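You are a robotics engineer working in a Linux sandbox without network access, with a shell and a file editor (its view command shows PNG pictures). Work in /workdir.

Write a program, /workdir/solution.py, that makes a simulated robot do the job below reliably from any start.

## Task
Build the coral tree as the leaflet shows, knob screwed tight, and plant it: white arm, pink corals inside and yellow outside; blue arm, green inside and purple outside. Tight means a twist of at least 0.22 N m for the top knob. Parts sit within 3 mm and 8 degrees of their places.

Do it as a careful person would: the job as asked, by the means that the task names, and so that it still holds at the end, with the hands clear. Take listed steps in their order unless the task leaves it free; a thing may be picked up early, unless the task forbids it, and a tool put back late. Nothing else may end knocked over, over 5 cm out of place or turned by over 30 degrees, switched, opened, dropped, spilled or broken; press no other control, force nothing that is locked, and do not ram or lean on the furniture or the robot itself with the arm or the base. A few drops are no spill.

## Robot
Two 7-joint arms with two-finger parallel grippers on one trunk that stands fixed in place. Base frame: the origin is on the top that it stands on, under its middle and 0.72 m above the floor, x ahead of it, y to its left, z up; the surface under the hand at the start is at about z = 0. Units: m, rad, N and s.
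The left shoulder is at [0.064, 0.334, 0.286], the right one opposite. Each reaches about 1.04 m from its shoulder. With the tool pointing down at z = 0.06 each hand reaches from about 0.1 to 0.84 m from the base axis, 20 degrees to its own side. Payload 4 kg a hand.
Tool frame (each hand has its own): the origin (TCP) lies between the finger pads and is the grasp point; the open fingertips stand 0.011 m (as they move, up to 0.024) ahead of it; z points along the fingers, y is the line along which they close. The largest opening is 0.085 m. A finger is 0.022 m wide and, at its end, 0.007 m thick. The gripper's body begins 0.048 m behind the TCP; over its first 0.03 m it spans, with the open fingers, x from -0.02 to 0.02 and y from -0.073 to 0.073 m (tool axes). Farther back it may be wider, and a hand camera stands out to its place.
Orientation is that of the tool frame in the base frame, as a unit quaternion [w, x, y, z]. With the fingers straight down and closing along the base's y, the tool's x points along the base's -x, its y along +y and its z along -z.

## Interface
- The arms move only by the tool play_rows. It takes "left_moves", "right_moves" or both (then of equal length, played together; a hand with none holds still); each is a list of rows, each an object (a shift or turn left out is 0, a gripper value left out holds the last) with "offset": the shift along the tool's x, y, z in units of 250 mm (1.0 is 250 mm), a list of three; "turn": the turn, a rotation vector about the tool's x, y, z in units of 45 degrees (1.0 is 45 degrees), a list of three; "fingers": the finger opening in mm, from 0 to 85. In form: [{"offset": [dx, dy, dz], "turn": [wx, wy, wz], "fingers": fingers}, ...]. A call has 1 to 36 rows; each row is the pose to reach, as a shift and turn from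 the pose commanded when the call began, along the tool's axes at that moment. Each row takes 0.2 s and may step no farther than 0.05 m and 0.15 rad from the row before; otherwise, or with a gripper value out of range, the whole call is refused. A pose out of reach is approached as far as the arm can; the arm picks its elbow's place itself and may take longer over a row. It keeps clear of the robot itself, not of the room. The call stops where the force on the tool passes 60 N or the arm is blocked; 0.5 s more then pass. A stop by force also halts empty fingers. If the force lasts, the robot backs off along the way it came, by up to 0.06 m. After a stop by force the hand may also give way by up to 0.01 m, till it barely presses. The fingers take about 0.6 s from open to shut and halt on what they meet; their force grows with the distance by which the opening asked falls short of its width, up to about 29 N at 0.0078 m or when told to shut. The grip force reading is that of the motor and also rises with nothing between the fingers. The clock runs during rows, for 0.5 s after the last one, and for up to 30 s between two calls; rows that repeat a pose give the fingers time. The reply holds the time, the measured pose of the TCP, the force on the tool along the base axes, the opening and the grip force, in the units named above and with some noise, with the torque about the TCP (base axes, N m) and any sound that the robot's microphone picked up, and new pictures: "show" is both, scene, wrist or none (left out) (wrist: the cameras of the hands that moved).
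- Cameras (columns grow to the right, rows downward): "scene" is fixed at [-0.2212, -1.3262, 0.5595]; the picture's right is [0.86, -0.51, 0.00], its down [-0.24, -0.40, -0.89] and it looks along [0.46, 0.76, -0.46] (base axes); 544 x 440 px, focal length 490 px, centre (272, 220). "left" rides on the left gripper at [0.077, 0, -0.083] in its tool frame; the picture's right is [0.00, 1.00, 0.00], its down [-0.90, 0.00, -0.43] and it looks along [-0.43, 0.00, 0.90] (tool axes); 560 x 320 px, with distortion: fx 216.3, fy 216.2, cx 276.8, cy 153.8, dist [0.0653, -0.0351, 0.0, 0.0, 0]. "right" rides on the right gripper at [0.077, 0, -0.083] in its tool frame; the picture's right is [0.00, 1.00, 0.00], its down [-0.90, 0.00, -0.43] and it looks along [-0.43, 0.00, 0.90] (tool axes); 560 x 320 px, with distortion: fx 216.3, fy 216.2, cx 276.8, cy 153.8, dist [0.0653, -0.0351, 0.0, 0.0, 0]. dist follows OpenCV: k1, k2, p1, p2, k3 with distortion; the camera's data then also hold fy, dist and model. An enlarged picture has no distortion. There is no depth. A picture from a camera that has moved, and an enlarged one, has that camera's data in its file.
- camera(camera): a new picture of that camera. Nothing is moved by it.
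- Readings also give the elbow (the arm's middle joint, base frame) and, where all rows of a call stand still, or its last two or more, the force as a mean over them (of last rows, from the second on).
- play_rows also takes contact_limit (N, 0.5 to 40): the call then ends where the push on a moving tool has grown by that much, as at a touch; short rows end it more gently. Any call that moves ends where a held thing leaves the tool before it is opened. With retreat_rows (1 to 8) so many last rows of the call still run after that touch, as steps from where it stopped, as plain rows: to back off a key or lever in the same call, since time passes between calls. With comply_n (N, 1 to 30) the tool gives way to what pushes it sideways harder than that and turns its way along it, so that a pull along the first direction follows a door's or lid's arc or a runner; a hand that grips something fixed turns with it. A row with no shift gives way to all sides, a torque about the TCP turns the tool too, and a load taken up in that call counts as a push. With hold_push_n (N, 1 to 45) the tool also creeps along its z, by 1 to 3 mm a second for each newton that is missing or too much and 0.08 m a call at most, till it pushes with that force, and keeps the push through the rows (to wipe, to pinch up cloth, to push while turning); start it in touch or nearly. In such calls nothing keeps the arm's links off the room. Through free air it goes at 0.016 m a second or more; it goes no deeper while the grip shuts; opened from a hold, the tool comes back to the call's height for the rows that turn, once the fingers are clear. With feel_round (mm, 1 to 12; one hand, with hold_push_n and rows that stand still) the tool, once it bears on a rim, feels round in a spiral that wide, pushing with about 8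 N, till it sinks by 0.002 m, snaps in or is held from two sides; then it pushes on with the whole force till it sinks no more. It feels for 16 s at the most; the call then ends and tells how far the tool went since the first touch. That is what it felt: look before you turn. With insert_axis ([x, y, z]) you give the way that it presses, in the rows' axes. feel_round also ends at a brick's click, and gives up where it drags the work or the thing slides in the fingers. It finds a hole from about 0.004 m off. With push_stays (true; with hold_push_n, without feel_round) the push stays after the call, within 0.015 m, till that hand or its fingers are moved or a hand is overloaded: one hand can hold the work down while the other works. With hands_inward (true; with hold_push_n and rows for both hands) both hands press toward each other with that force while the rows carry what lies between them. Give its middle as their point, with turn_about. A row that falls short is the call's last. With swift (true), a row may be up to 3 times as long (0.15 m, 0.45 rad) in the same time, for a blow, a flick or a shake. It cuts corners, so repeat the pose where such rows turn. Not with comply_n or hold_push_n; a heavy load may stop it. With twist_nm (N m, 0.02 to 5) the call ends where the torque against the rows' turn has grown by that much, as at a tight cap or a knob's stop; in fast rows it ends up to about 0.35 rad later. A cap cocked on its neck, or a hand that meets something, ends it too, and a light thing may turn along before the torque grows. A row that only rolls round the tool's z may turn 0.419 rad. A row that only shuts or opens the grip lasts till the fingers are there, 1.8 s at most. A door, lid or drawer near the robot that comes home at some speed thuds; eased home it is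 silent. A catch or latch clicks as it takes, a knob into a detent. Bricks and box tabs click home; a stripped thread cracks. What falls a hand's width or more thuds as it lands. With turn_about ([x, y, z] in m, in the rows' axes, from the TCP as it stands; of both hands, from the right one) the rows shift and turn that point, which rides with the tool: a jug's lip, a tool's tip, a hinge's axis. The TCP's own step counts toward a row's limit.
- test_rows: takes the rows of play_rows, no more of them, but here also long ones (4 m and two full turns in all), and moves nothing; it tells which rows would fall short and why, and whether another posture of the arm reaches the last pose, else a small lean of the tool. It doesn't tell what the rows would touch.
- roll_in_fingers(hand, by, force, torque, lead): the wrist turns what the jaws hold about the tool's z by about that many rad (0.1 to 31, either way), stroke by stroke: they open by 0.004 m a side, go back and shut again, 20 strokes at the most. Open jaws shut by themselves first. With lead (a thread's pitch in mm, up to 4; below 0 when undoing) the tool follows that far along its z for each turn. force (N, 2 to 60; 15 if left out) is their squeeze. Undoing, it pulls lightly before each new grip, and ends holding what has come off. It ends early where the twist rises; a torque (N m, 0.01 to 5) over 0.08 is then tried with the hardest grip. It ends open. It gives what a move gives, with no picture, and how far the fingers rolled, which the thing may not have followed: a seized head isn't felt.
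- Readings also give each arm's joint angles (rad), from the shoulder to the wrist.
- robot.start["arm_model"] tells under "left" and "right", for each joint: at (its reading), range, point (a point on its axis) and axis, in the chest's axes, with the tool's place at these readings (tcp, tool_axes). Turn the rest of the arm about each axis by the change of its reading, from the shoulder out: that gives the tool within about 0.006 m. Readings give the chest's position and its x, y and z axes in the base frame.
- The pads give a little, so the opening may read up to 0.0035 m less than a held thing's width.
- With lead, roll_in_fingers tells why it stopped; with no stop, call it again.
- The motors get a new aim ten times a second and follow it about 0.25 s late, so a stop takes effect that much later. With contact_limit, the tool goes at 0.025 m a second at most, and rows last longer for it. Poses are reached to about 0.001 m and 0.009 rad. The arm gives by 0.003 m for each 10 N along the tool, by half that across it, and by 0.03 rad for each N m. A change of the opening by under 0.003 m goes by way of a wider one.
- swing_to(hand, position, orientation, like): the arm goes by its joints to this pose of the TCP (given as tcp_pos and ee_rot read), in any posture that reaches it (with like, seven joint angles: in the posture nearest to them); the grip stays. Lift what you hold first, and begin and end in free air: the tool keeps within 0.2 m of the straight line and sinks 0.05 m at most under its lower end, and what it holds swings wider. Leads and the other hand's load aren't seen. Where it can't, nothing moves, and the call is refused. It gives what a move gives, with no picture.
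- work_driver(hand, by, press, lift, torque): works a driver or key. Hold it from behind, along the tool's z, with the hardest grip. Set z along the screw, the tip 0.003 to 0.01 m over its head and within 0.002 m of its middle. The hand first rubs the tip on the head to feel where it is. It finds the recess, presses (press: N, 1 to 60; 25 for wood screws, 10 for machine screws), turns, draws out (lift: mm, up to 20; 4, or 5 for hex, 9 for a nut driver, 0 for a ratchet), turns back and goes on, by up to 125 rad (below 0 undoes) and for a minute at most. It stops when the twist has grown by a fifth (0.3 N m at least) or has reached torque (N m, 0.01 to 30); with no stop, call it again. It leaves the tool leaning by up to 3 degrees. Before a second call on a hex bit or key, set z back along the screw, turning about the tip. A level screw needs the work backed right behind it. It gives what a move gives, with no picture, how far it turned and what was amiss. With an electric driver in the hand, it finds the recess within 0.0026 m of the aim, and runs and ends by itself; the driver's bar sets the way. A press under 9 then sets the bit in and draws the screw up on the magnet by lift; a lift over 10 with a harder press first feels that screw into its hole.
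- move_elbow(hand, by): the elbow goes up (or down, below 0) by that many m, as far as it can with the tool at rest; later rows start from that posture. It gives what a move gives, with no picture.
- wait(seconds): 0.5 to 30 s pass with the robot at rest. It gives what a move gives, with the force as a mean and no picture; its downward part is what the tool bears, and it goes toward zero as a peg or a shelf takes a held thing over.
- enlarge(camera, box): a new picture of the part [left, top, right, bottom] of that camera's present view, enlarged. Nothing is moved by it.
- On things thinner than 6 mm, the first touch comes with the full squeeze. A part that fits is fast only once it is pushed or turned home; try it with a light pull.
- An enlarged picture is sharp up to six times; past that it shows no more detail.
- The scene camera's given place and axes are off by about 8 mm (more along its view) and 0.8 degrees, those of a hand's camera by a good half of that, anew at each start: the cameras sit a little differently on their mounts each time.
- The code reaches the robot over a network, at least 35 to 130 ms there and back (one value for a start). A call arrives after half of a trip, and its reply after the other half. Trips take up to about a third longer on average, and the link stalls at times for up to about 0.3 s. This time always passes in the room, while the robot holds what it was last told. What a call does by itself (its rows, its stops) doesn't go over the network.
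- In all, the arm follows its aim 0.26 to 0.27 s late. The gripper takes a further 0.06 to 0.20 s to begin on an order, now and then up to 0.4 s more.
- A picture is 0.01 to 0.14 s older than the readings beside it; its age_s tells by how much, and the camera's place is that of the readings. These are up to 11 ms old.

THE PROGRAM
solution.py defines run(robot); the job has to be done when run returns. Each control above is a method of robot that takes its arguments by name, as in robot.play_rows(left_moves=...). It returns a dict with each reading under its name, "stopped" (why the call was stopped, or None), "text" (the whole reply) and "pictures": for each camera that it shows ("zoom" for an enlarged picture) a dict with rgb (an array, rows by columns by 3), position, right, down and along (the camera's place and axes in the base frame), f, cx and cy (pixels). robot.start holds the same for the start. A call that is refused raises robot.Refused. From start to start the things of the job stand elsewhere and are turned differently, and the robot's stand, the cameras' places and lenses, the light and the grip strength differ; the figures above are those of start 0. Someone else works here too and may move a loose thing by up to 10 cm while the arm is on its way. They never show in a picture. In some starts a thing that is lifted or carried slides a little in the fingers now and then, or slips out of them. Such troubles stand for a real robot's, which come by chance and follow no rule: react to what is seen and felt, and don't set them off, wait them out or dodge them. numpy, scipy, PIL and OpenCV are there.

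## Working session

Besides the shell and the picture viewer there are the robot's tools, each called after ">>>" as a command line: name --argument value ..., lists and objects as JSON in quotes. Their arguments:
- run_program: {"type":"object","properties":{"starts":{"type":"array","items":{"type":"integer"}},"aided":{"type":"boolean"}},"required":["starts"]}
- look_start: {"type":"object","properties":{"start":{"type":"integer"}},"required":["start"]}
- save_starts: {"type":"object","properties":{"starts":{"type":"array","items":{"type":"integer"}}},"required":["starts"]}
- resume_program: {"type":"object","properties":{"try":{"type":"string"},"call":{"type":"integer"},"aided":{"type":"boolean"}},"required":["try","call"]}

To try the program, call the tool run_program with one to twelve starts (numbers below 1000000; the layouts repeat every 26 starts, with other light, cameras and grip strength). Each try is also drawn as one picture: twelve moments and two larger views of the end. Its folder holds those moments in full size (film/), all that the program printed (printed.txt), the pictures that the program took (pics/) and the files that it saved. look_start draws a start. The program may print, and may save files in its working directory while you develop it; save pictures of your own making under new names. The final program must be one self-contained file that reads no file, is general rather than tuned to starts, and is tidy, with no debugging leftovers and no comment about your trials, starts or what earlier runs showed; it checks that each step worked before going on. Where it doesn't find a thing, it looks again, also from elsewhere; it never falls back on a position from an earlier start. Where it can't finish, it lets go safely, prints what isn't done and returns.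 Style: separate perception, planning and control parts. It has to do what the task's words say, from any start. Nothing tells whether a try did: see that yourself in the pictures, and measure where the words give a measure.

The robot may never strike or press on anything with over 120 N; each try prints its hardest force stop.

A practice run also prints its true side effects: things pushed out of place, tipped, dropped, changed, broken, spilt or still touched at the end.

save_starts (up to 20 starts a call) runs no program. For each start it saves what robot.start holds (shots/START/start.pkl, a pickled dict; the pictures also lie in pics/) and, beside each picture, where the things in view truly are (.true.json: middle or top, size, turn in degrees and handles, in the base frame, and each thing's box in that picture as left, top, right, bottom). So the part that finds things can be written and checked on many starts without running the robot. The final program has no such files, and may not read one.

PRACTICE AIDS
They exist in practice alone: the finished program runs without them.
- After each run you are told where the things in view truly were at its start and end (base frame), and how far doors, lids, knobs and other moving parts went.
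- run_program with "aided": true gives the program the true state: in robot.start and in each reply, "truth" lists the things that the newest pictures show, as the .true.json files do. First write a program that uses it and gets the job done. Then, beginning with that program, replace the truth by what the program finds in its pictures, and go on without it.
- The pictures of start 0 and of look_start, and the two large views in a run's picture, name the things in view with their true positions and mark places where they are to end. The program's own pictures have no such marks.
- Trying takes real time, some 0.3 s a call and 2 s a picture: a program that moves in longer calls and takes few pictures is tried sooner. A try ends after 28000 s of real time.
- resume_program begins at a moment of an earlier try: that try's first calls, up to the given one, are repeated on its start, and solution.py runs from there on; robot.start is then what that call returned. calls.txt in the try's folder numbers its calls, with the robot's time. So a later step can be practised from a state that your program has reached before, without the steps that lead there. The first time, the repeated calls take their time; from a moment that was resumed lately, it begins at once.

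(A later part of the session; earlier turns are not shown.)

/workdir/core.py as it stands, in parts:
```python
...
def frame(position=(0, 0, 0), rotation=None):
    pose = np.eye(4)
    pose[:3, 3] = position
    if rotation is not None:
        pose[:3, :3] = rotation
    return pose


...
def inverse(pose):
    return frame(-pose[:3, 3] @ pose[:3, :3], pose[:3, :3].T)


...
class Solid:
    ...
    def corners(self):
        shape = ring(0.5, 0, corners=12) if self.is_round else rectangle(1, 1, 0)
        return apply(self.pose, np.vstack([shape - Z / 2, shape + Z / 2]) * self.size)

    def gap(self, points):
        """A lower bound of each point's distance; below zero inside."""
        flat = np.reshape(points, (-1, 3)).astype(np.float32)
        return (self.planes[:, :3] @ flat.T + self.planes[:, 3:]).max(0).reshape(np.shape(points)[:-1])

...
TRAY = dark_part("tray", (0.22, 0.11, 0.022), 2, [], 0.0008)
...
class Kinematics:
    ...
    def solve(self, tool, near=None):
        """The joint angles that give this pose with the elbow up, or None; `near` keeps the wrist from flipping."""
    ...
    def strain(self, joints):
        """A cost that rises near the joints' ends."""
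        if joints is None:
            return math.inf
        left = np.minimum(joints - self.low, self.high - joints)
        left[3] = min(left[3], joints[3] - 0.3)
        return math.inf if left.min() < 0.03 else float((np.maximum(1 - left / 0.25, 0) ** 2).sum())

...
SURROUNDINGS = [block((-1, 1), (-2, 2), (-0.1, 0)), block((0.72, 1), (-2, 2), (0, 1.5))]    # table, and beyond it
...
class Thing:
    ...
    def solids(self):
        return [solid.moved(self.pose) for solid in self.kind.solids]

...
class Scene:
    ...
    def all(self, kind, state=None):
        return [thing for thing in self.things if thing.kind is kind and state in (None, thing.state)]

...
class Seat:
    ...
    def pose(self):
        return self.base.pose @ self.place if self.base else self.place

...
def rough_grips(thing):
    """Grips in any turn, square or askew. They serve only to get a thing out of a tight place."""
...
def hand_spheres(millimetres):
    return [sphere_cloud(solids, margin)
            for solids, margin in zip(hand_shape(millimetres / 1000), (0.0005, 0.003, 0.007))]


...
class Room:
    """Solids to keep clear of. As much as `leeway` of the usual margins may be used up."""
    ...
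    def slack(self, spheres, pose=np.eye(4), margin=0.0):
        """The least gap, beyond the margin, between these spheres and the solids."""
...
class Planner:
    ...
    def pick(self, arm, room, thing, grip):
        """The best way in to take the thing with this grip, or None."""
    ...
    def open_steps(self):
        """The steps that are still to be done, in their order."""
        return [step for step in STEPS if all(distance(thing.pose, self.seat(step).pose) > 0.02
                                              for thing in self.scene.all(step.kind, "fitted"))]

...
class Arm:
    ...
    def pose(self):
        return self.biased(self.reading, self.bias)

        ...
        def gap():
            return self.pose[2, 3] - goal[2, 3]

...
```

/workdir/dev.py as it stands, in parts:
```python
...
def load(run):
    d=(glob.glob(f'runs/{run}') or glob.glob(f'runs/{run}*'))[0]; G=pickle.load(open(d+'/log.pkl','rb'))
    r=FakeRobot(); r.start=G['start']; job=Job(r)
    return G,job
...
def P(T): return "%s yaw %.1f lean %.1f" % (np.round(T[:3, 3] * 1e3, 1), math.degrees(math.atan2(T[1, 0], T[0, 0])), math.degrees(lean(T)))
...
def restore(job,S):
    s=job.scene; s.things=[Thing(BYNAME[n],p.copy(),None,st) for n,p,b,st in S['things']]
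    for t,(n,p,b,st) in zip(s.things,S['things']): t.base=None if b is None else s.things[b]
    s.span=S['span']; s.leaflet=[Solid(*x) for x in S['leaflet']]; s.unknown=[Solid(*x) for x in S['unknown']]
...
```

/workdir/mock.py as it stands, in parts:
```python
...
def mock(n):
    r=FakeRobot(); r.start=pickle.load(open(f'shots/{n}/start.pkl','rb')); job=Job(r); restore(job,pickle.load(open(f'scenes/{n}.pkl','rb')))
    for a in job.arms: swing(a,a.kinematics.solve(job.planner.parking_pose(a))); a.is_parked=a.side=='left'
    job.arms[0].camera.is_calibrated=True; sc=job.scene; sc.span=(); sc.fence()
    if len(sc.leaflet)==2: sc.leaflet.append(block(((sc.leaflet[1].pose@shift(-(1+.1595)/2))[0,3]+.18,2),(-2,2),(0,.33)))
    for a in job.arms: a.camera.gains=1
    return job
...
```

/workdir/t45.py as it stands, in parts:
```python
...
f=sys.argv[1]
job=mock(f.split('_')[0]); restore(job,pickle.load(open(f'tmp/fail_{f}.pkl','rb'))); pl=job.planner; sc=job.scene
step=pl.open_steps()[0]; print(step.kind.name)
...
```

```bash
cd /workdir && cat > t47.py <<'EOF'
from mock import *
from collections import Counter
f=sys.argv[1]
job=mock(f.split('_')[0]); restore(job,pickle.load(open(f'tmp/fail_{f}.pkl','rb'))); pl=job.planner; sc=job.scene
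step=pl.open_steps()[0]; t=sc.all(step.kind,'loose')[0]
print(job.arms[0].kinematics.shoulder, [round(float(s.gap(t.solids[0].corners()).min()),4) for s in sc.fixtures])
for lw in (0,.003):
  pl.leeway=lw
  for arm in job.arms:
    room=pl.room(arm,[t]); C=Counter()
    for g in rough_grips(t):
      tool=t.pose@g.tool; h=np.cross(tool[:3,1],Z)
      for off in (0,.01,-.01,.02,-.02,.03,-.03):
        g2=replace(g,tool=inverse(t.pose)@frame(h*off)@tool); T=t.pose@g2.tool
        p=pl.pick(arm,room,t,g2)
        if p: print(lw,arm.side,off,P(T),'w %.0f'%(g.width*1e3),'op %.0f'%(p.opening*1e3),round(p.cost,1),P(p.hover))
EOF
python t47.py 23_x
```

```text
[ 0.06 -0.33  0.29] [0.1888, 0.2126, 0.2138, -0.009, 0.515]
```

```bash
cd /workdir && sed -i 's/^for lw in/Room.load_passes=lambda *a:True\nfor lw in/' t47.py && python t47.py 23_x
```

```text
[ 0.06 -0.33  0.29] [0.1888, 0.2126, 0.2138, -0.009, 0.515]
```

```bash
cd /workdir && cat > t48.py <<'EOF'
from mock import *
f=sys.argv[1]
job=mock(f.split('_')[0]); restore(job,pickle.load(open(f'tmp/fail_{f}.pkl','rb'))); pl=job.planner; sc=job.scene
step=pl.open_steps()[0]; t=sc.all(step.kind,'loose')[0]
groups={'col':[job.arms[0].kinematics.column],'tray':sc.all(TRAY)[0].solids,'cor':[s for x in sc.things if x.kind.peg for s in x.solids],'tab':SURROUNDINGS,'rest':[s for x in sc.things if not x.kind.peg and x is not t and x.kind is not TRAY for s in x.solids]}
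R={k:Room(v,0) for k,v in groups.items()}
for g in rough_grips(t):
  tool=t.pose@g.tool; h=np.cross(tool[:3,1],Z)
  for off in (0,.02,-.02):
    T=frame(h*off)@tool
    if T[0,3]<t.pose[0,3]-.008 or T[0,2]>0: continue
    H=hand_spheres(round(g.width*1000+8))
    st=[round(a.kinematics.strain(a.kinematics.solve(T)),1) for a in job.arms]
    print(off,P(T),'w %.0f'%(g.width*1e3),st,{k:[int(r.slack(s,T)*1e3) for s in H] for k,r in R.items()})
EOF
python t48.py 23_x
```

```text
0 [ 119.7 -267.2   24.3] yaw -75.0 lean 180.0 w 70 [inf, 0.0] {'col': [-17, -36, -39], 'tray': [15, 15, 15], 'cor': [15, 15, 15], 'tab': [10, 15, 15], 'rest': [15, 15, 15]}
0.02 [ 114.5 -247.9   24.3] yaw -75.0 lean 180.0 w 70 [inf, 0.0] {'col': [1, -17, -39], 'tray': [1, 15, 15], 'cor': [14, 1, -2], 'tab': [10, 15, 15], 'rest': [15, 15, 15]}
-0.02 [ 124.9 -286.5   24.3] yaw -75.0 lean 180.0 w 70 [inf, 0.0] {'col': [-32, -55, -59], 'tray': [15, 15, 15], 'cor': [15, 15, 15], 'tab': [10, 15, 15], 'rest': [15, 15, 15]}
0 [ 119.7 -267.2   24.3] yaw -15.0 lean 180.0 w 63 [inf, 0.0] {'col': [-19, -39, -42], 'tray': [-5, 15, 15], 'cor': [5, -10, -9], 'tab': [8, 15, 15], 'rest': [15, 15, 15]}
-0.02 [ 139.  -272.4   24.3] yaw -15.0 lean 180.0 w 63 [inf, 0.0] {'col': [0, -20, -23], 'tray': [-3, 15, 15], 'cor': [14, -10, -9], 'tab': [8, 15, 15], 'rest': [15, 15, 15]}
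0 [ 119.7 -267.2   24.3] yaw -0.0 lean 180.0 w 49 [inf, 0.0] {'col': [-7, -20, -24], 'tray': [-5, 15, 15], 'cor': [8, -13, 3], 'tab': [4, 15, 15], 'rest': [15, 15, 15]}
-0.02 [ 139.7 -267.2   24.3] yaw -0.0 lean 180.0 w 49 [inf, 0.0] {'col': [10, 0, -11], 'tray': [-2, 15, 15], 'cor': [15, -11, -9], 'tab': [4, 15, 15], 'rest': [15, 15, 15]}
0 [ 119.7 -267.2   24.3] yaw 15.0 lean 180.0 w 61 [inf, 0.0] {'col': [0, -10, -28], 'tray': [-6, 15, 15], 'cor': [2, -19, 5], 'tab': [7, 15, 15], 'rest': [15, 15, 15]}
-0.02 [ 139.  -262.    24.3] yaw 15.0 lean 180.0 w 61 [inf, 0.0] {'col': [15, 8, -14], 'tray': [-6, 15, 15], 'cor': [1, -19, 1], 'tab': [7, 15, 15], 'rest': [15, 15, 15]}
0 [ 119.7 -267.2   24.3] yaw 30.0 lean 180.0 w 71 [inf, 0.0] {'col': [12, -1, -34], 'tray': [-8, 15, 15], 'cor': [2, -10, 5], 'tab': [10, 15, 15], 'rest': [15, 15, 15]}
-0.02 [ 137.  -257.2   24.3] yaw 30.0 lean 180.0 w 71 [inf, 0.0] {'col': [15, 15, -14], 'tray': [-11, 15, 15], 'cor': [-7, -15, 5], 'tab': [10, 15, 15], 'rest': [15, 15, 15]}
0 [ 119.7 -267.2   24.3] yaw 75.0 lean 180.0 w 71 [inf, 0.0] {'col': [4, -7, -31], 'tray': [11, 15, 15], 'cor': [15, 15, 15], 'tab': [10, 15, 15], 'rest': [15, 15, 15]}
0.02 [ 114.5 -286.5   24.3] yaw 75.0 lean 180.0 w 71 [inf, 0.0] {'col': [-14, -27, -36], 'tray': [15, 15, 15], 'cor': [15, 15, 15], 'tab': [10, 15, 15], 'rest': [15, 15, 15]}
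-0.02 [ 124.9 -247.9   24.3] yaw 75.0 lean 180.0 w 71 [inf, 0.0] {'col': [15, 11, -14], 'tray': [-5, 15, 15], 'cor': [15, 3, 5], 'tab': [10, 15, 15], 'rest': [15, 15, 15]}
0 [ 119.7 -267.2   24.3] yaw 90.0 lean 180.0 w 61 [inf, inf] {'col': [-6, -17, -21], 'tray': [15, 15, 15], 'cor': [15, 15, 15], 'tab': [7, 15, 15], 'rest': [15, 15, 15]}
0.02 [ 119.7 -287.2   24.3] yaw 90.0 lean 180.0 w 61 [inf, inf] {'col': [-24, -37, -41], 'tray': [15, 15, 15], 'cor': [15, 15, 15], 'tab': [7, 15, 15], 'rest': [15, 15, 15]}
-0.02 [ 119.7 -247.2   24.3] yaw 90.0 lean 180.0 w 61 [inf, inf] {'col': [13, 2, -11], 'tray': [3, 15, 15], 'cor': [15, 8, 5], 'tab': [7, 15, 15], 'rest': [15, 15, 15]}
0 [ 128.5 -267.2   26.9] yaw -180.0 lean 155.0 w 49 [inf, 0.0] {'col': [-2, -2, -15], 'tray': [-3, 8, 15], 'cor': [8, -16, -17], 'tab': [4, 15, 15], 'rest': [15, 15, 15]}
0.02 [ 148.5 -267.2   26.9] yaw -180.0 lean 155.0 w 49 [inf, 0.0] {'col': [12, 15, -7], 'tray': [-2, 8, 15], 'cor': [13, -18, -12], 'tab': [4, 15, 15], 'rest': [15, 15, 15]}
0 [ 128.2 -264.9   26.9] yaw -165.0 lean 155.0 w 61 [inf, 0.0] {'col': [4, 8, -26], 'tray': [-6, 11, 15], 'cor': [1, -14, -11], 'tab': [6, 15, 15], 'rest': [15, 15, 15]}
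0.02 [ 147.6 -259.8   26.9] yaw -165.0 lean 155.0 w 61 [inf, 0.0] {'col': [15, 15, -9], 'tray': [-6, 11, 15], 'cor': [3, -18, -16], 'tab': [6, 15, 15], 'rest': [15, 15, 15]}
0 [ 127.4 -262.8   26.9] yaw -150.0 lean 155.0 w 71 [inf, 0.0] {'col': [15, 15, -28], 'tray': [-9, 14, 15], 'cor': [-6, -17, -2], 'tab': [9, 15, 15], 'rest': [15, 15, 15]}
0.02 [ 144.7 -252.8   26.9] yaw -150.0 lean 155.0 w 71 [inf, 0.0] {'col': [15, 15, -8], 'tray': [-10, 14, 15], 'cor': [-6, -11, -16], 'tab': [9, 15, 15], 'rest': [15, 15, 15]}
0 [ 122.  -258.7   26.9] yaw -105.0 lean 155.0 w 71 [inf, 0.0] {'col': [8, 13, -26], 'tray': [3, 14, 15], 'cor': [15, -3, -2], 'tab': [9, 15, 15], 'rest': [15, 15, 15]}
0.02 [ 127.2 -239.4   26.9] yaw -105.0 lean 155.0 w 71 [inf, 0.0] {'col': [15, 15, -9], 'tray': [-6, 14, 15], 'cor': [2, -7, -10], 'tab': [9, 15, 15], 'rest': [15, 15, 15]}
-0.02 [ 116.8 -278.    26.9] yaw -105.0 lean 155.0 w 71 [inf, 0.0] {'col': [-10, -5, -35], 'tray': [15, 14, 15], 'cor': [15, 15, -2], 'tab': [9, 15, 15], 'rest': [15, 15, 15]}
0 [ 119.7 -258.4   26.9] yaw -90.0 lean 155.0 w 61 [inf, 0.0] {'col': [-3, 2, -18], 'tray': [9, 11, 15], 'cor': [15, 2, -2], 'tab': [6, 15, 15], 'rest': [15, 15, 15]}
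0.02 [ 119.7 -238.4   26.9] yaw -90.0 lean 155.0 w 61 [inf, 0.0] {'col': [15, 15, -7], 'tray': [0, 11, 15], 'cor': [9, -12, -16], 'tab': [6, 15, 15], 'rest': [15, 15, 15]}
-0.02 [ 119.7 -278.4   26.9] yaw -90.0 lean 155.0 w 61 [inf, 0.0] {'col': [-18, -17, -26], 'tray': [15, 14, 15], 'cor': [15, 15, 8], 'tab': [6, 15, 15], 'rest': [15, 15, 15]}
0 [ 122.  -275.7   26.9] yaw 105.0 lean 155.0 w 70 [inf, inf] {'col': [-31, -58, -63], 'tray': [15, 15, 15], 'cor': [15, 15, 15], 'tab': [9, 15, 15], 'rest': [15, 15, 15]}
0.02 [ 127.2 -295.1   26.9] yaw 105.0 lean 155.0 w 70 [inf, inf] {'col': [-38, -60, -64], 'tray': [15, 15, 15], 'cor': [15, 15, 15], 'tab': [9, 15, 15], 'rest': [15, 15, 15]}
-0.02 [ 116.8 -256.4   26.9] yaw 105.0 lean 155.0 w 70 [inf, 0.9] {'col': [-16, -46, -60], 'tray': [5, 15, 15], 'cor': [15, 15, 15], 'tab': [9, 15, 15], 'rest': [15, 15, 15]}
0 [ 128.2 -269.5   26.9] yaw 165.0 lean 155.0 w 63 [inf, 0.0] {'col': [-13, -18, -20], 'tray': [-3, 12, 15], 'cor': [9, -10, -10], 'tab': [7, 15, 15], 'rest': [15, 15, 15]}
0.02 [ 147.6 -274.7   26.9] yaw 165.0 lean 155.0 w 63 [inf, 0.0] {'col': [2, 0, -4], 'tray': [0, 12, 15], 'cor': [14, -10, -4], 'tab': [7, 15, 15], 'rest': [15, 15, 15]}
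0 [ 122.  -275.7   26.9] yaw -75.0 lean 155.0 w 70 [inf, inf] {'col': [-31, -58, -63], 'tray': [15, 15, 15], 'cor': [15, 15, 15], 'tab': [9, 15, 15], 'rest': [15, 15, 15]}
0.02 [ 116.8 -256.4   26.9] yaw -75.0 lean 155.0 w 70 [inf, 0.2] {'col': [-16, -46, -60], 'tray': [5, 15, 15], 'cor': [15, 15, 15], 'tab': [9, 15, 15], 'rest': [15, 15, 15]}
-0.02 [ 127.2 -295.1   26.9] yaw -75.0 lean 155.0 w 70 [inf, inf] {'col': [-38, -60, -64], 'tray': [15, 15, 15], 'cor': [15, 15, 15], 'tab': [9, 15, 15], 'rest': [15, 15, 15]}
0 [ 128.2 -269.5   26.9] yaw -15.0 lean 155.0 w 63 [inf, 0.0] {'col': [-13, -18, -13], 'tray': [-3, 12, 15], 'cor': [9, -10, -10], 'tab': [7, 15, 15], 'rest': [15, 15, 15]}
-0.02 [ 147.6 -274.7   26.9] yaw -15.0 lean 155.0 w 63 [inf, 0.0] {'col': [2, 0, 6], 'tray': [0, 12, 15], 'cor': [14, -10, -4], 'tab': [7, 15, 15], 'rest': [15, 15, 15]}
0 [ 128.5 -267.2   26.9] yaw -0.0 lean 155.0 w 49 [inf, 0.0] {'col': [-2, -2, 6], 'tray': [-3, 8, 15], 'cor': [8, -16, -17], 'tab': [4, 15, 15], 'rest': [15, 15, 15]}
-0.02 [ 148.5 -267.2   26.9] yaw -0.0 lean 155.0 w 49 [inf, 0.0] {'col': [12, 15, 15], 'tray': [-2, 8, 15], 'cor': [13, -18, -12], 'tab': [4, 15, 15], 'rest': [15, 15, 15]}
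0 [ 128.2 -264.9   26.9] yaw 15.0 lean 155.0 w 61 [inf, 0.0] {'col': [4, 8, 10], 'tray': [-6, 11, 15], 'cor': [1, -14, -11], 'tab': [6, 15, 15], 'rest': [15, 15, 15]}
-0.02 [ 147.6 -259.8   26.9] yaw 15.0 lean 155.0 w 61 [inf, 0.0] {'col': [15, 15, 15], 'tray': [-6, 11, 15], 'cor': [3, -18, -16], 'tab': [6, 15, 15], 'rest': [15, 15, 15]}
0 [ 127.4 -262.8   26.9] yaw 30.0 lean 155.0 w 71 [inf, 0.0] {'col': [15, 15, 13], 'tray': [-9, 14, 15], 'cor': [-6, -17, -2], 'tab': [9, 15, 15], 'rest': [15, 15, 15]}
-0.02 [ 144.7 -252.8   26.9] yaw 30.0 lean 155.0 w 71 [inf, 0.0] {'col': [15, 15, 15], 'tray': [-10, 14, 15], 'cor': [-6, -11, -16], 'tab': [9, 15, 15], 'rest': [15, 15, 15]}
0 [ 122.  -258.7   26.9] yaw 75.0 lean 155.0 w 71 [inf, 0.0] {'col': [8, 13, 10], 'tray': [3, 14, 15], 'cor': [15, -3, -11], 'tab': [9, 15, 15], 'rest': [15, 15, 15]}
0.02 [ 116.8 -278.    26.9] yaw 75.0 lean 155.0 w 71 [inf, 0.0] {'col': [-10, -5, -6], 'tray': [15, 14, 15], 'cor': [15, 15, -10], 'tab': [9, 15, 15], 'rest': [15, 15, 15]}
-0.02 [ 127.2 -239.4   26.9] yaw 75.0 lean 155.0 w 71 [inf, 0.0] {'col': [15, 15, 15], 'tray': [-6, 14, 15], 'cor': [2, -7, -11], 'tab': [9, 15, 15], 'rest': [15, 15, 15]}
0 [ 119.7 -258.4   26.9] yaw 90.0 lean 155.0 w 61 [inf, 0.0] {'col': [-3, 2, 9], 'tray': [9, 11, 15], 'cor': [15, 2, -2], 'tab': [6, 15, 15], 'rest': [15, 15, 15]}
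0.02 [ 119.7 -278.4   26.9] yaw 90.0 lean 155.0 w 61 [inf, 0.0] {'col': [-18, -17, -10], 'tray': [15, 14, 15], 'cor': [15, 15, 0], 'tab': [6, 15, 15], 'rest': [15, 15, 15]}
-0.02 [ 119.7 -238.4   26.9] yaw 90.0 lean 155.0 w 61 [inf, 0.0] {'col': [15, 15, 15], 'tray': [0, 11, 15], 'cor': [9, -12, -16], 'tab': [6, 15, 15], 'rest': [15, 15, 15]}
0 [ 137.5 -267.2   25.8] yaw -180.0 lean 135.0 w 49 [inf, 0.0] {'col': [1, 15, 15], 'tray': [-2, 0, 15], 'cor': [9, -18, -18], 'tab': [3, 15, 15], 'rest': [15, 15, 15]}
0.02 [ 157.5 -267.2   25.8] yaw -180.0 lean 135.0 w 49 [inf, 0.0] {'col': [15, 15, 15], 'tray': [0, 0, 15], 'cor': [13, -13, -9], 'tab': [3, 15, 15], 'rest': [15, 15, 15]}
-0.02 [ 117.5 -267.2   25.8] yaw -180.0 lean 135.0 w 49 [inf, 0.0] {'col': [-13, -4, 1], 'tray': [-5, 0, 15], 'cor': [7, -16, -21], 'tab': [3, 15, 15], 'rest': [15, 15, 15]}
0 [ 136.9 -262.6   25.8] yaw -165.0 lean 135.0 w 61 [inf, 0.0] {'col': [10, 15, 15], 'tray': [-8, 1, 15], 'cor': [1, -18, -25], 'tab': [5, 15, 15], 'rest': [15, 15, 15]}
0.02 [ 156.2 -257.4   25.8] yaw -165.0 lean 135.0 w 61 [inf, 0.0] {'col': [15, 15, 15], 'tray': [-8, 1, 15], 'cor': [-3, -22, -18], 'tab': [5, 15, 15], 'rest': [15, 15, 15]}
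-0.02 [ 117.6 -267.8   25.8] yaw -165.0 lean 135.0 w 61 [inf, 0.0] {'col': [-8, 7, 1], 'tray': [-8, 1, 15], 'cor': [1, -18, -20], 'tab': [5, 15, 15], 'rest': [15, 15, 15]}
0 [ 135.1 -258.3   25.8] yaw -150.0 lean 135.0 w 71 [inf, 0.0] {'col': [15, 15, 15], 'tray': [-11, 3, 15], 'cor': [-7, -15, -20], 'tab': [8, 15, 15], 'rest': [15, 15, 15]}
0.02 [ 152.5 -248.3   25.8] yaw -150.0 lean 135.0 w 71 [inf, 0.0] {'col': [15, 15, 15], 'tray': [-12, 3, 15], 'cor': [-4, -20, -22], 'tab': [8, 15, 15], 'rest': [15, 15, 15]}
-0.02 [ 117.8 -268.3   25.8] yaw -150.0 lean 135.0 w 71 [inf, 0.0] {'col': [4, 15, 3], 'tray': [-6, 3, 15], 'cor': [-5, -21, -12], 'tab': [8, 15, 15], 'rest': [15, 15, 15]}
0 [ 124.3 -250.    25.8] yaw -105.0 lean 135.0 w 71 [inf, 0.0] {'col': [15, 15, 15], 'tray': [-3, 3, 15], 'cor': [6, -20, -20], 'tab': [8, 15, 15], 'rest': [15, 15, 15]}
0.02 [ 129.5 -230.7   25.8] yaw -105.0 lean 135.0 w 71 [inf, 0.0] {'col': [15, 15, 15], 'tray': [-8, 3, 15], 'cor': [-1, -22, -23], 'tab': [8, 15, 15], 'rest': [15, 15, 15]}
-0.02 [ 119.1 -269.3   25.8] yaw -105.0 lean 135.0 w 71 [inf, 0.0] {'col': [-3, 13, 1], 'tray': [6, 3, 15], 'cor': [15, -3, -17], 'tab': [8, 15, 15], 'rest': [15, 15, 15]}
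0 [ 119.7 -249.4   25.8] yaw -90.0 lean 135.0 w 61 [inf, 0.0] {'col': [3, 15, 15], 'tray': [2, 1, 15], 'cor': [15, -13, -23], 'tab': [5, 15, 15], 'rest': [15, 15, 15]}
0.02 [ 119.7 -229.4   25.8] yaw -90.0 lean 135.0 w 61 [inf, 0.0] {'col': [15, 15, 15], 'tray': [-3, 1, 15], 'cor': [-1, -20, -23], 'tab': [5, 15, 15], 'rest': [15, 15, 15]}
-0.02 [ 119.7 -269.4   25.8] yaw -90.0 lean 135.0 w 61 [inf, 0.0] {'col': [-15, 0, 1], 'tray': [13, 4, 15], 'cor': [15, -3, -15], 'tab': [5, 15, 15], 'rest': [15, 15, 15]}
0 [ 124.3 -284.4   25.8] yaw 105.0 lean 135.0 w 70 [inf, inf] {'col': [-37, -61, -62], 'tray': [15, 15, 15], 'cor': [15, 15, 15], 'tab': [8, 15, 15], 'rest': [15, 15, 15]}
0.02 [ 129.5 -303.7   25.8] yaw 105.0 lean 135.0 w 70 [inf, inf] {'col': [-38, -57, -52], 'tray': [15, 15, 15], 'cor': [15, 15, 15], 'tab': [8, 15, 15], 'rest': [15, 15, 15]}
-0.02 [ 119.1 -265.1   25.8] yaw 105.0 lean 135.0 w 70 [inf, inf] {'col': [-28, -58, -63], 'tray': [13, 15, 15], 'cor': [15, 15, 15], 'tab': [8, 15, 15], 'rest': [15, 15, 15]}
0 [ 136.9 -271.8   25.8] yaw 165.0 lean 135.0 w 63 [inf, 0.3] {'col': [-8, 0, 12], 'tray': [-2, 1, 15], 'cor': [14, -9, -4], 'tab': [6, 15, 15], 'rest': [15, 15, 15]}
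0.02 [ 156.2 -277.    25.8] yaw 165.0 lean 135.0 w 63 [inf, inf] {'col': [9, 15, 15], 'tray': [4, 1, 15], 'cor': [15, 1, 6], 'tab': [6, 15, 15], 'rest': [15, 15, 5]}
-0.02 [ 117.6 -266.6   25.8] yaw 165.0 lean 135.0 w 63 [inf, 0.0] {'col': [-21, -19, -6], 'tray': [-8, 1, 15], 'cor': [0, -11, -10], 'tab': [6, 15, 15], 'rest': [15, 15, 15]}
0 [ 124.3 -284.4   25.8] yaw -75.0 lean 135.0 w 70 [inf, inf] {'col': [-37, -61, -62], 'tray': [15, 15, 15], 'cor': [15, 15, 15], 'tab': [8, 15, 5], 'rest': [15, 15, 15]}
0.02 [ 119.1 -265.1   25.8] yaw -75.0 lean 135.0 w 70 [inf, inf] {'col': [-28, -58, -63], 'tray': [13, 15, 15], 'cor': [15, 15, 15], 'tab': [8, 15, 5], 'rest': [15, 15, 15]}
-0.02 [ 129.5 -303.7   25.8] yaw -75.0 lean 135.0 w 70 [inf, inf] {'col': [-38, -57, -52], 'tray': [15, 15, 15], 'cor': [15, 15, 15], 'tab': [8, 15, 5], 'rest': [15, 15, 15]}
0 [ 136.9 -271.8   25.8] yaw -15.0 lean 135.0 w 63 [0.1, 0.3] {'col': [-8, 0, 12], 'tray': [-2, 1, 15], 'cor': [14, -9, -4], 'tab': [6, 15, 5], 'rest': [15, 15, -14]}
0.02 [ 117.6 -266.6   25.8] yaw -15.0 lean 135.0 w 63 [0.4, 0.0] {'col': [-21, -19, -6], 'tray': [-8, 1, 15], 'cor': [0, -11, -10], 'tab': [6, 15, 5], 'rest': [15, 15, -5]}
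-0.02 [ 156.2 -277.    25.8] yaw -15.0 lean 135.0 w 63 [0.0, inf] {'col': [9, 15, 15], 'tray': [4, 1, 15], 'cor': [15, 1, 6], 'tab': [6, 15, 5], 'rest': [15, 15, -18]}
0 [ 137.5 -267.2   25.8] yaw -0.0 lean 135.0 w 49 [0.0, 0.0] {'col': [1, 15, 15], 'tray': [-2, 0, 15], 'cor': [9, -18, -18], 'tab': [3, 15, 5], 'rest': [15, 15, 15]}
0.02 [ 117.5 -267.2   25.8] yaw -0.0 lean 135.0 w 49 [0.2, 0.0] {'col': [-13, -4, 12], 'tray': [-5, 0, 15], 'cor': [7, -16, -21], 'tab': [3, 15, 5], 'rest': [15, 15, 15]}
-0.02 [ 157.5 -267.2   25.8] yaw -0.0 lean 135.0 w 49 [0.0, 0.0] {'col': [15, 15, 15], 'tray': [0, 0, 15], 'cor': [13, -13, -9], 'tab': [3, 15, 5], 'rest': [15, 15, 15]}
0 [ 136.9 -262.6   25.8] yaw 15.0 lean 135.0 w 61 [0.0, 0.0] {'col': [10, 15, 15], 'tray': [-8, 1, -1], 'cor': [1, -18, -25], 'tab': [5, 15, 5], 'rest': [15, 15, 15]}
0.02 [ 117.6 -267.8   25.8] yaw 15.0 lean 135.0 w 61 [0.1, 0.0] {'col': [-8, 7, 15], 'tray': [-8, 1, 0], 'cor': [1, -18, -20], 'tab': [5, 15, 5], 'rest': [15, 15, 15]}
-0.02 [ 156.2 -257.4   25.8] yaw 15.0 lean 135.0 w 61 [0.0, 0.0] {'col': [15, 15, 15], 'tray': [-8, 1, -3], 'cor': [-3, -22, -18], 'tab': [5, 15, 5], 'rest': [15, 15, 15]}
0 [ 135.1 -258.3   25.8] yaw 30.0 lean 135.0 w 71 [0.0, 0.0] {'col': [15, 15, 15], 'tray': [-11, 3, -16], 'cor': [-7, -15, -20], 'tab': [8, 15, 5], 'rest': [15, 15, 15]}
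0.02 [ 117.8 -268.3   25.8] yaw 30.0 lean 135.0 w 71 [0.1, 0.0] {'col': [4, 15, 15], 'tray': [-6, 3, -16], 'cor': [-5, -21, -14], 'tab': [8, 15, 5], 'rest': [15, 15, 15]}
-0.02 [ 152.5 -248.3   25.8] yaw 30.0 lean 135.0 w 71 [0.0, 0.0] {'col': [15, 15, 15], 'tray': [-12, 3, -16], 'cor': [-4, -20, -24], 'tab': [8, 15, 5], 'rest': [15, 15, 15]}
0 [ 124.3 -250.    25.8] yaw 75.0 lean 135.0 w 71 [0.0, 0.4] {'col': [15, 15, 15], 'tray': [-3, 3, -16], 'cor': [6, -20, -24], 'tab': [8, 15, 5], 'rest': [15, 15, 15]}
0.02 [ 119.1 -269.3   25.8] yaw 75.0 lean 135.0 w 71 [0.1, 0.2] {'col': [-3, 13, 15], 'tray': [6, 3, -16], 'cor': [15, -3, -26], 'tab': [8, 15, 5], 'rest': [15, 15, 15]}
-0.02 [ 129.5 -230.7   25.8] yaw 75.0 lean 135.0 w 71 [0.0, 0.6] {'col': [15, 15, 15], 'tray': [-8, 3, -11], 'cor': [-1, -22, -22], 'tab': [8, 15, 5], 'rest': [15, 15, 15]}
0 [ 119.7 -249.4   25.8] yaw 90.0 lean 135.0 w 61 [0.0, inf] {'col': [3, 15, 15], 'tray': [2, 1, -12], 'cor': [15, -13, -23], 'tab': [5, 15, 5], 'rest': [15, 15, 15]}
0.02 [ 119.7 -269.4   25.8] yaw 90.0 lean 135.0 w 61 [0.2, inf] {'col': [-15, 0, 15], 'tray': [13, 4, -16], 'cor': [15, -3, -18], 'tab': [5, 15, 5], 'rest': [15, 15, 15]}
-0.02 [ 119.7 -229.4   25.8] yaw 90.0 lean 135.0 w 61 [0.0, inf] {'col': [15, 15, 15], 'tray': [-3, 1, -1], 'cor': [-1, -20, -23], 'tab': [5, 15, 5], 'rest': [15, 15, 15]}
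0 [ 146.  -267.2   23.2] yaw -180.0 lean 120.0 w 49 [inf, 0.0] {'col': [6, 15, 15], 'tray': [-1, -10, 0], 'cor': [13, -14, -14], 'tab': [3, 11, 10], 'rest': [15, 15, 7]}
0.02 [ 166.  -267.2   23.2] yaw -180.0 lean 120.0 w 49 [inf, 0.0] {'col': [15, 15, 15], 'tray': [0, -10, 0], 'cor': [13, -10, -14], 'tab': [3, 11, 10], 'rest': [15, 15, 2]}
-0.02 [ 126.  -267.2   23.2] yaw -180.0 lean 120.0 w 49 [inf, 0.0] {'col': [-7, 10, 15], 'tray': [-4, -10, 0], 'cor': [7, -18, -18], 'tab': [3, 11, 10], 'rest': [15, 15, 15]}
0 [ 145.1 -260.4   23.2] yaw -165.0 lean 120.0 w 61 [inf, 0.0] {'col': [15, 15, 15], 'tray': [-11, -8, 0], 'cor': [0, -20, -19], 'tab': [4, 13, 10], 'rest': [15, 15, 7]}
0.02 [ 164.4 -255.2   23.2] yaw -165.0 lean 120.0 w 61 [inf, 0.0] {'col': [15, 15, 15], 'tray': [-11, -8, -1], 'cor': [-5, -20, -17], 'tab': [4, 13, 10], 'rest': [15, 15, 5]}
-0.02 [ 125.8 -265.6   23.2] yaw -165.0 lean 120.0 w 61 [inf, 0.0] {'col': [0, 15, 15], 'tray': [-10, -8, 0], 'cor': [1, -15, -25], 'tab': [4, 13, 10], 'rest': [15, 15, 15]}
0 [ 142.5 -254.1   23.2] yaw -150.0 lean 120.0 w 71 [inf, 0.0] {'col': [15, 15, 15], 'tray': [-13, -6, -11], 'cor': [-7, -17, -23], 'tab': [6, 15, 10], 'rest': [15, 15, 15]}
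0.02 [ 159.8 -244.1   23.2] yaw -150.0 lean 120.0 w 71 [inf, 0.0] {'col': [15, 15, 15], 'tray': [-14, -6, -11], 'cor': [-6, -18, -25], 'tab': [6, 15, 10], 'rest': [15, 15, 15]}
-0.02 [ 125.1 -264.1   23.2] yaw -150.0 lean 120.0 w 71 [inf, 0.0] {'col': [12, 15, 15], 'tray': [-9, -6, -11], 'cor': [-6, -19, -23], 'tab': [6, 15, 10], 'rest': [15, 15, 15]}
0 [ 126.5 -241.8   23.2] yaw -105.0 lean 120.0 w 71 [inf, 0.0] {'col': [15, 15, 15], 'tray': [-6, -6, -11], 'cor': [0, -18, -25], 'tab': [6, 15, 10], 'rest': [15, 15, 15]}
0.02 [ 131.7 -222.5   23.2] yaw -105.0 lean 120.0 w 71 [inf, 0.0] {'col': [15, 15, 15], 'tray': [-11, -6, -11], 'cor': [-2, -23, -25], 'tab': [6, 15, 10], 'rest': [15, 15, 15]}
-0.02 [ 121.3 -261.2   23.2] yaw -105.0 lean 120.0 w 71 [inf, 0.0] {'col': [4, 15, 15], 'tray': [-1, -6, -11], 'cor': [15, -16, -26], 'tab': [6, 15, 10], 'rest': [15, 15, 15]}
0 [ 119.7 -241.    23.2] yaw -90.0 lean 120.0 w 61 [inf, 0.0] {'col': [11, 15, 15], 'tray': [-1, -8, -11], 'cor': [6, -18, -27], 'tab': [4, 13, 10], 'rest': [15, 15, 15]}
0.02 [ 119.7 -221.    23.2] yaw -90.0 lean 120.0 w 61 [inf, 0.0] {'col': [15, 15, 15], 'tray': [-8, -8, -11], 'cor': [-7, -19, -24], 'tab': [4, 13, 10], 'rest': [15, 15, 15]}
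-0.02 [ 119.7 -261.    23.2] yaw -90.0 lean 120.0 w 61 [inf, 0.0] {'col': [-8, 15, 15], 'tray': [3, -3, -11], 'cor': [15, -8, -26], 'tab': [4, 13, 10], 'rest': [15, 15, 15]}
0 [ 126.5 -292.6   23.2] yaw 105.0 lean 120.0 w 70 [0.7, inf] {'col': [-38, -58, -52], 'tray': [15, 15, 15], 'cor': [15, 15, 15], 'tab': [6, 15, 10], 'rest': [15, 15, 15]}
0.02 [ 131.7 -311.9   23.2] yaw 105.0 lean 120.0 w 70 [0.8, inf] {'col': [-35, -50, -33], 'tray': [15, 15, 15], 'cor': [15, 15, 15], 'tab': [6, 15, 10], 'rest': [15, 15, 15]}
-0.02 [ 121.3 -273.3   23.2] yaw 105.0 lean 120.0 w 70 [0.7, inf] {'col': [-31, -60, -62], 'tray': [15, 15, 15], 'cor': [15, 15, 15], 'tab': [6, 15, 10], 'rest': [15, 15, 15]}
0 [ 145.1 -274.    23.2] yaw 165.0 lean 120.0 w 63 [inf, inf] {'col': [-2, 14, 15], 'tray': [0, -7, 0], 'cor': [14, -1, 6], 'tab': [5, 13, 10], 'rest': [15, 15, -9]}
0.02 [ 164.4 -279.2   23.2] yaw 165.0 lean 120.0 w 63 [inf, inf] {'col': [15, 15, 15], 'tray': [5, 0, 1], 'cor': [15, 9, 7], 'tab': [5, 13, 10], 'rest': [15, 15, -15]}
-0.02 [ 125.8 -268.8   23.2] yaw 165.0 lean 120.0 w 63 [inf, inf] {'col': [-15, -4, 12], 'tray': [-6, -8, 0], 'cor': [7, -9, -4], 'tab': [5, 13, 10], 'rest': [15, 15, -1]}
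```

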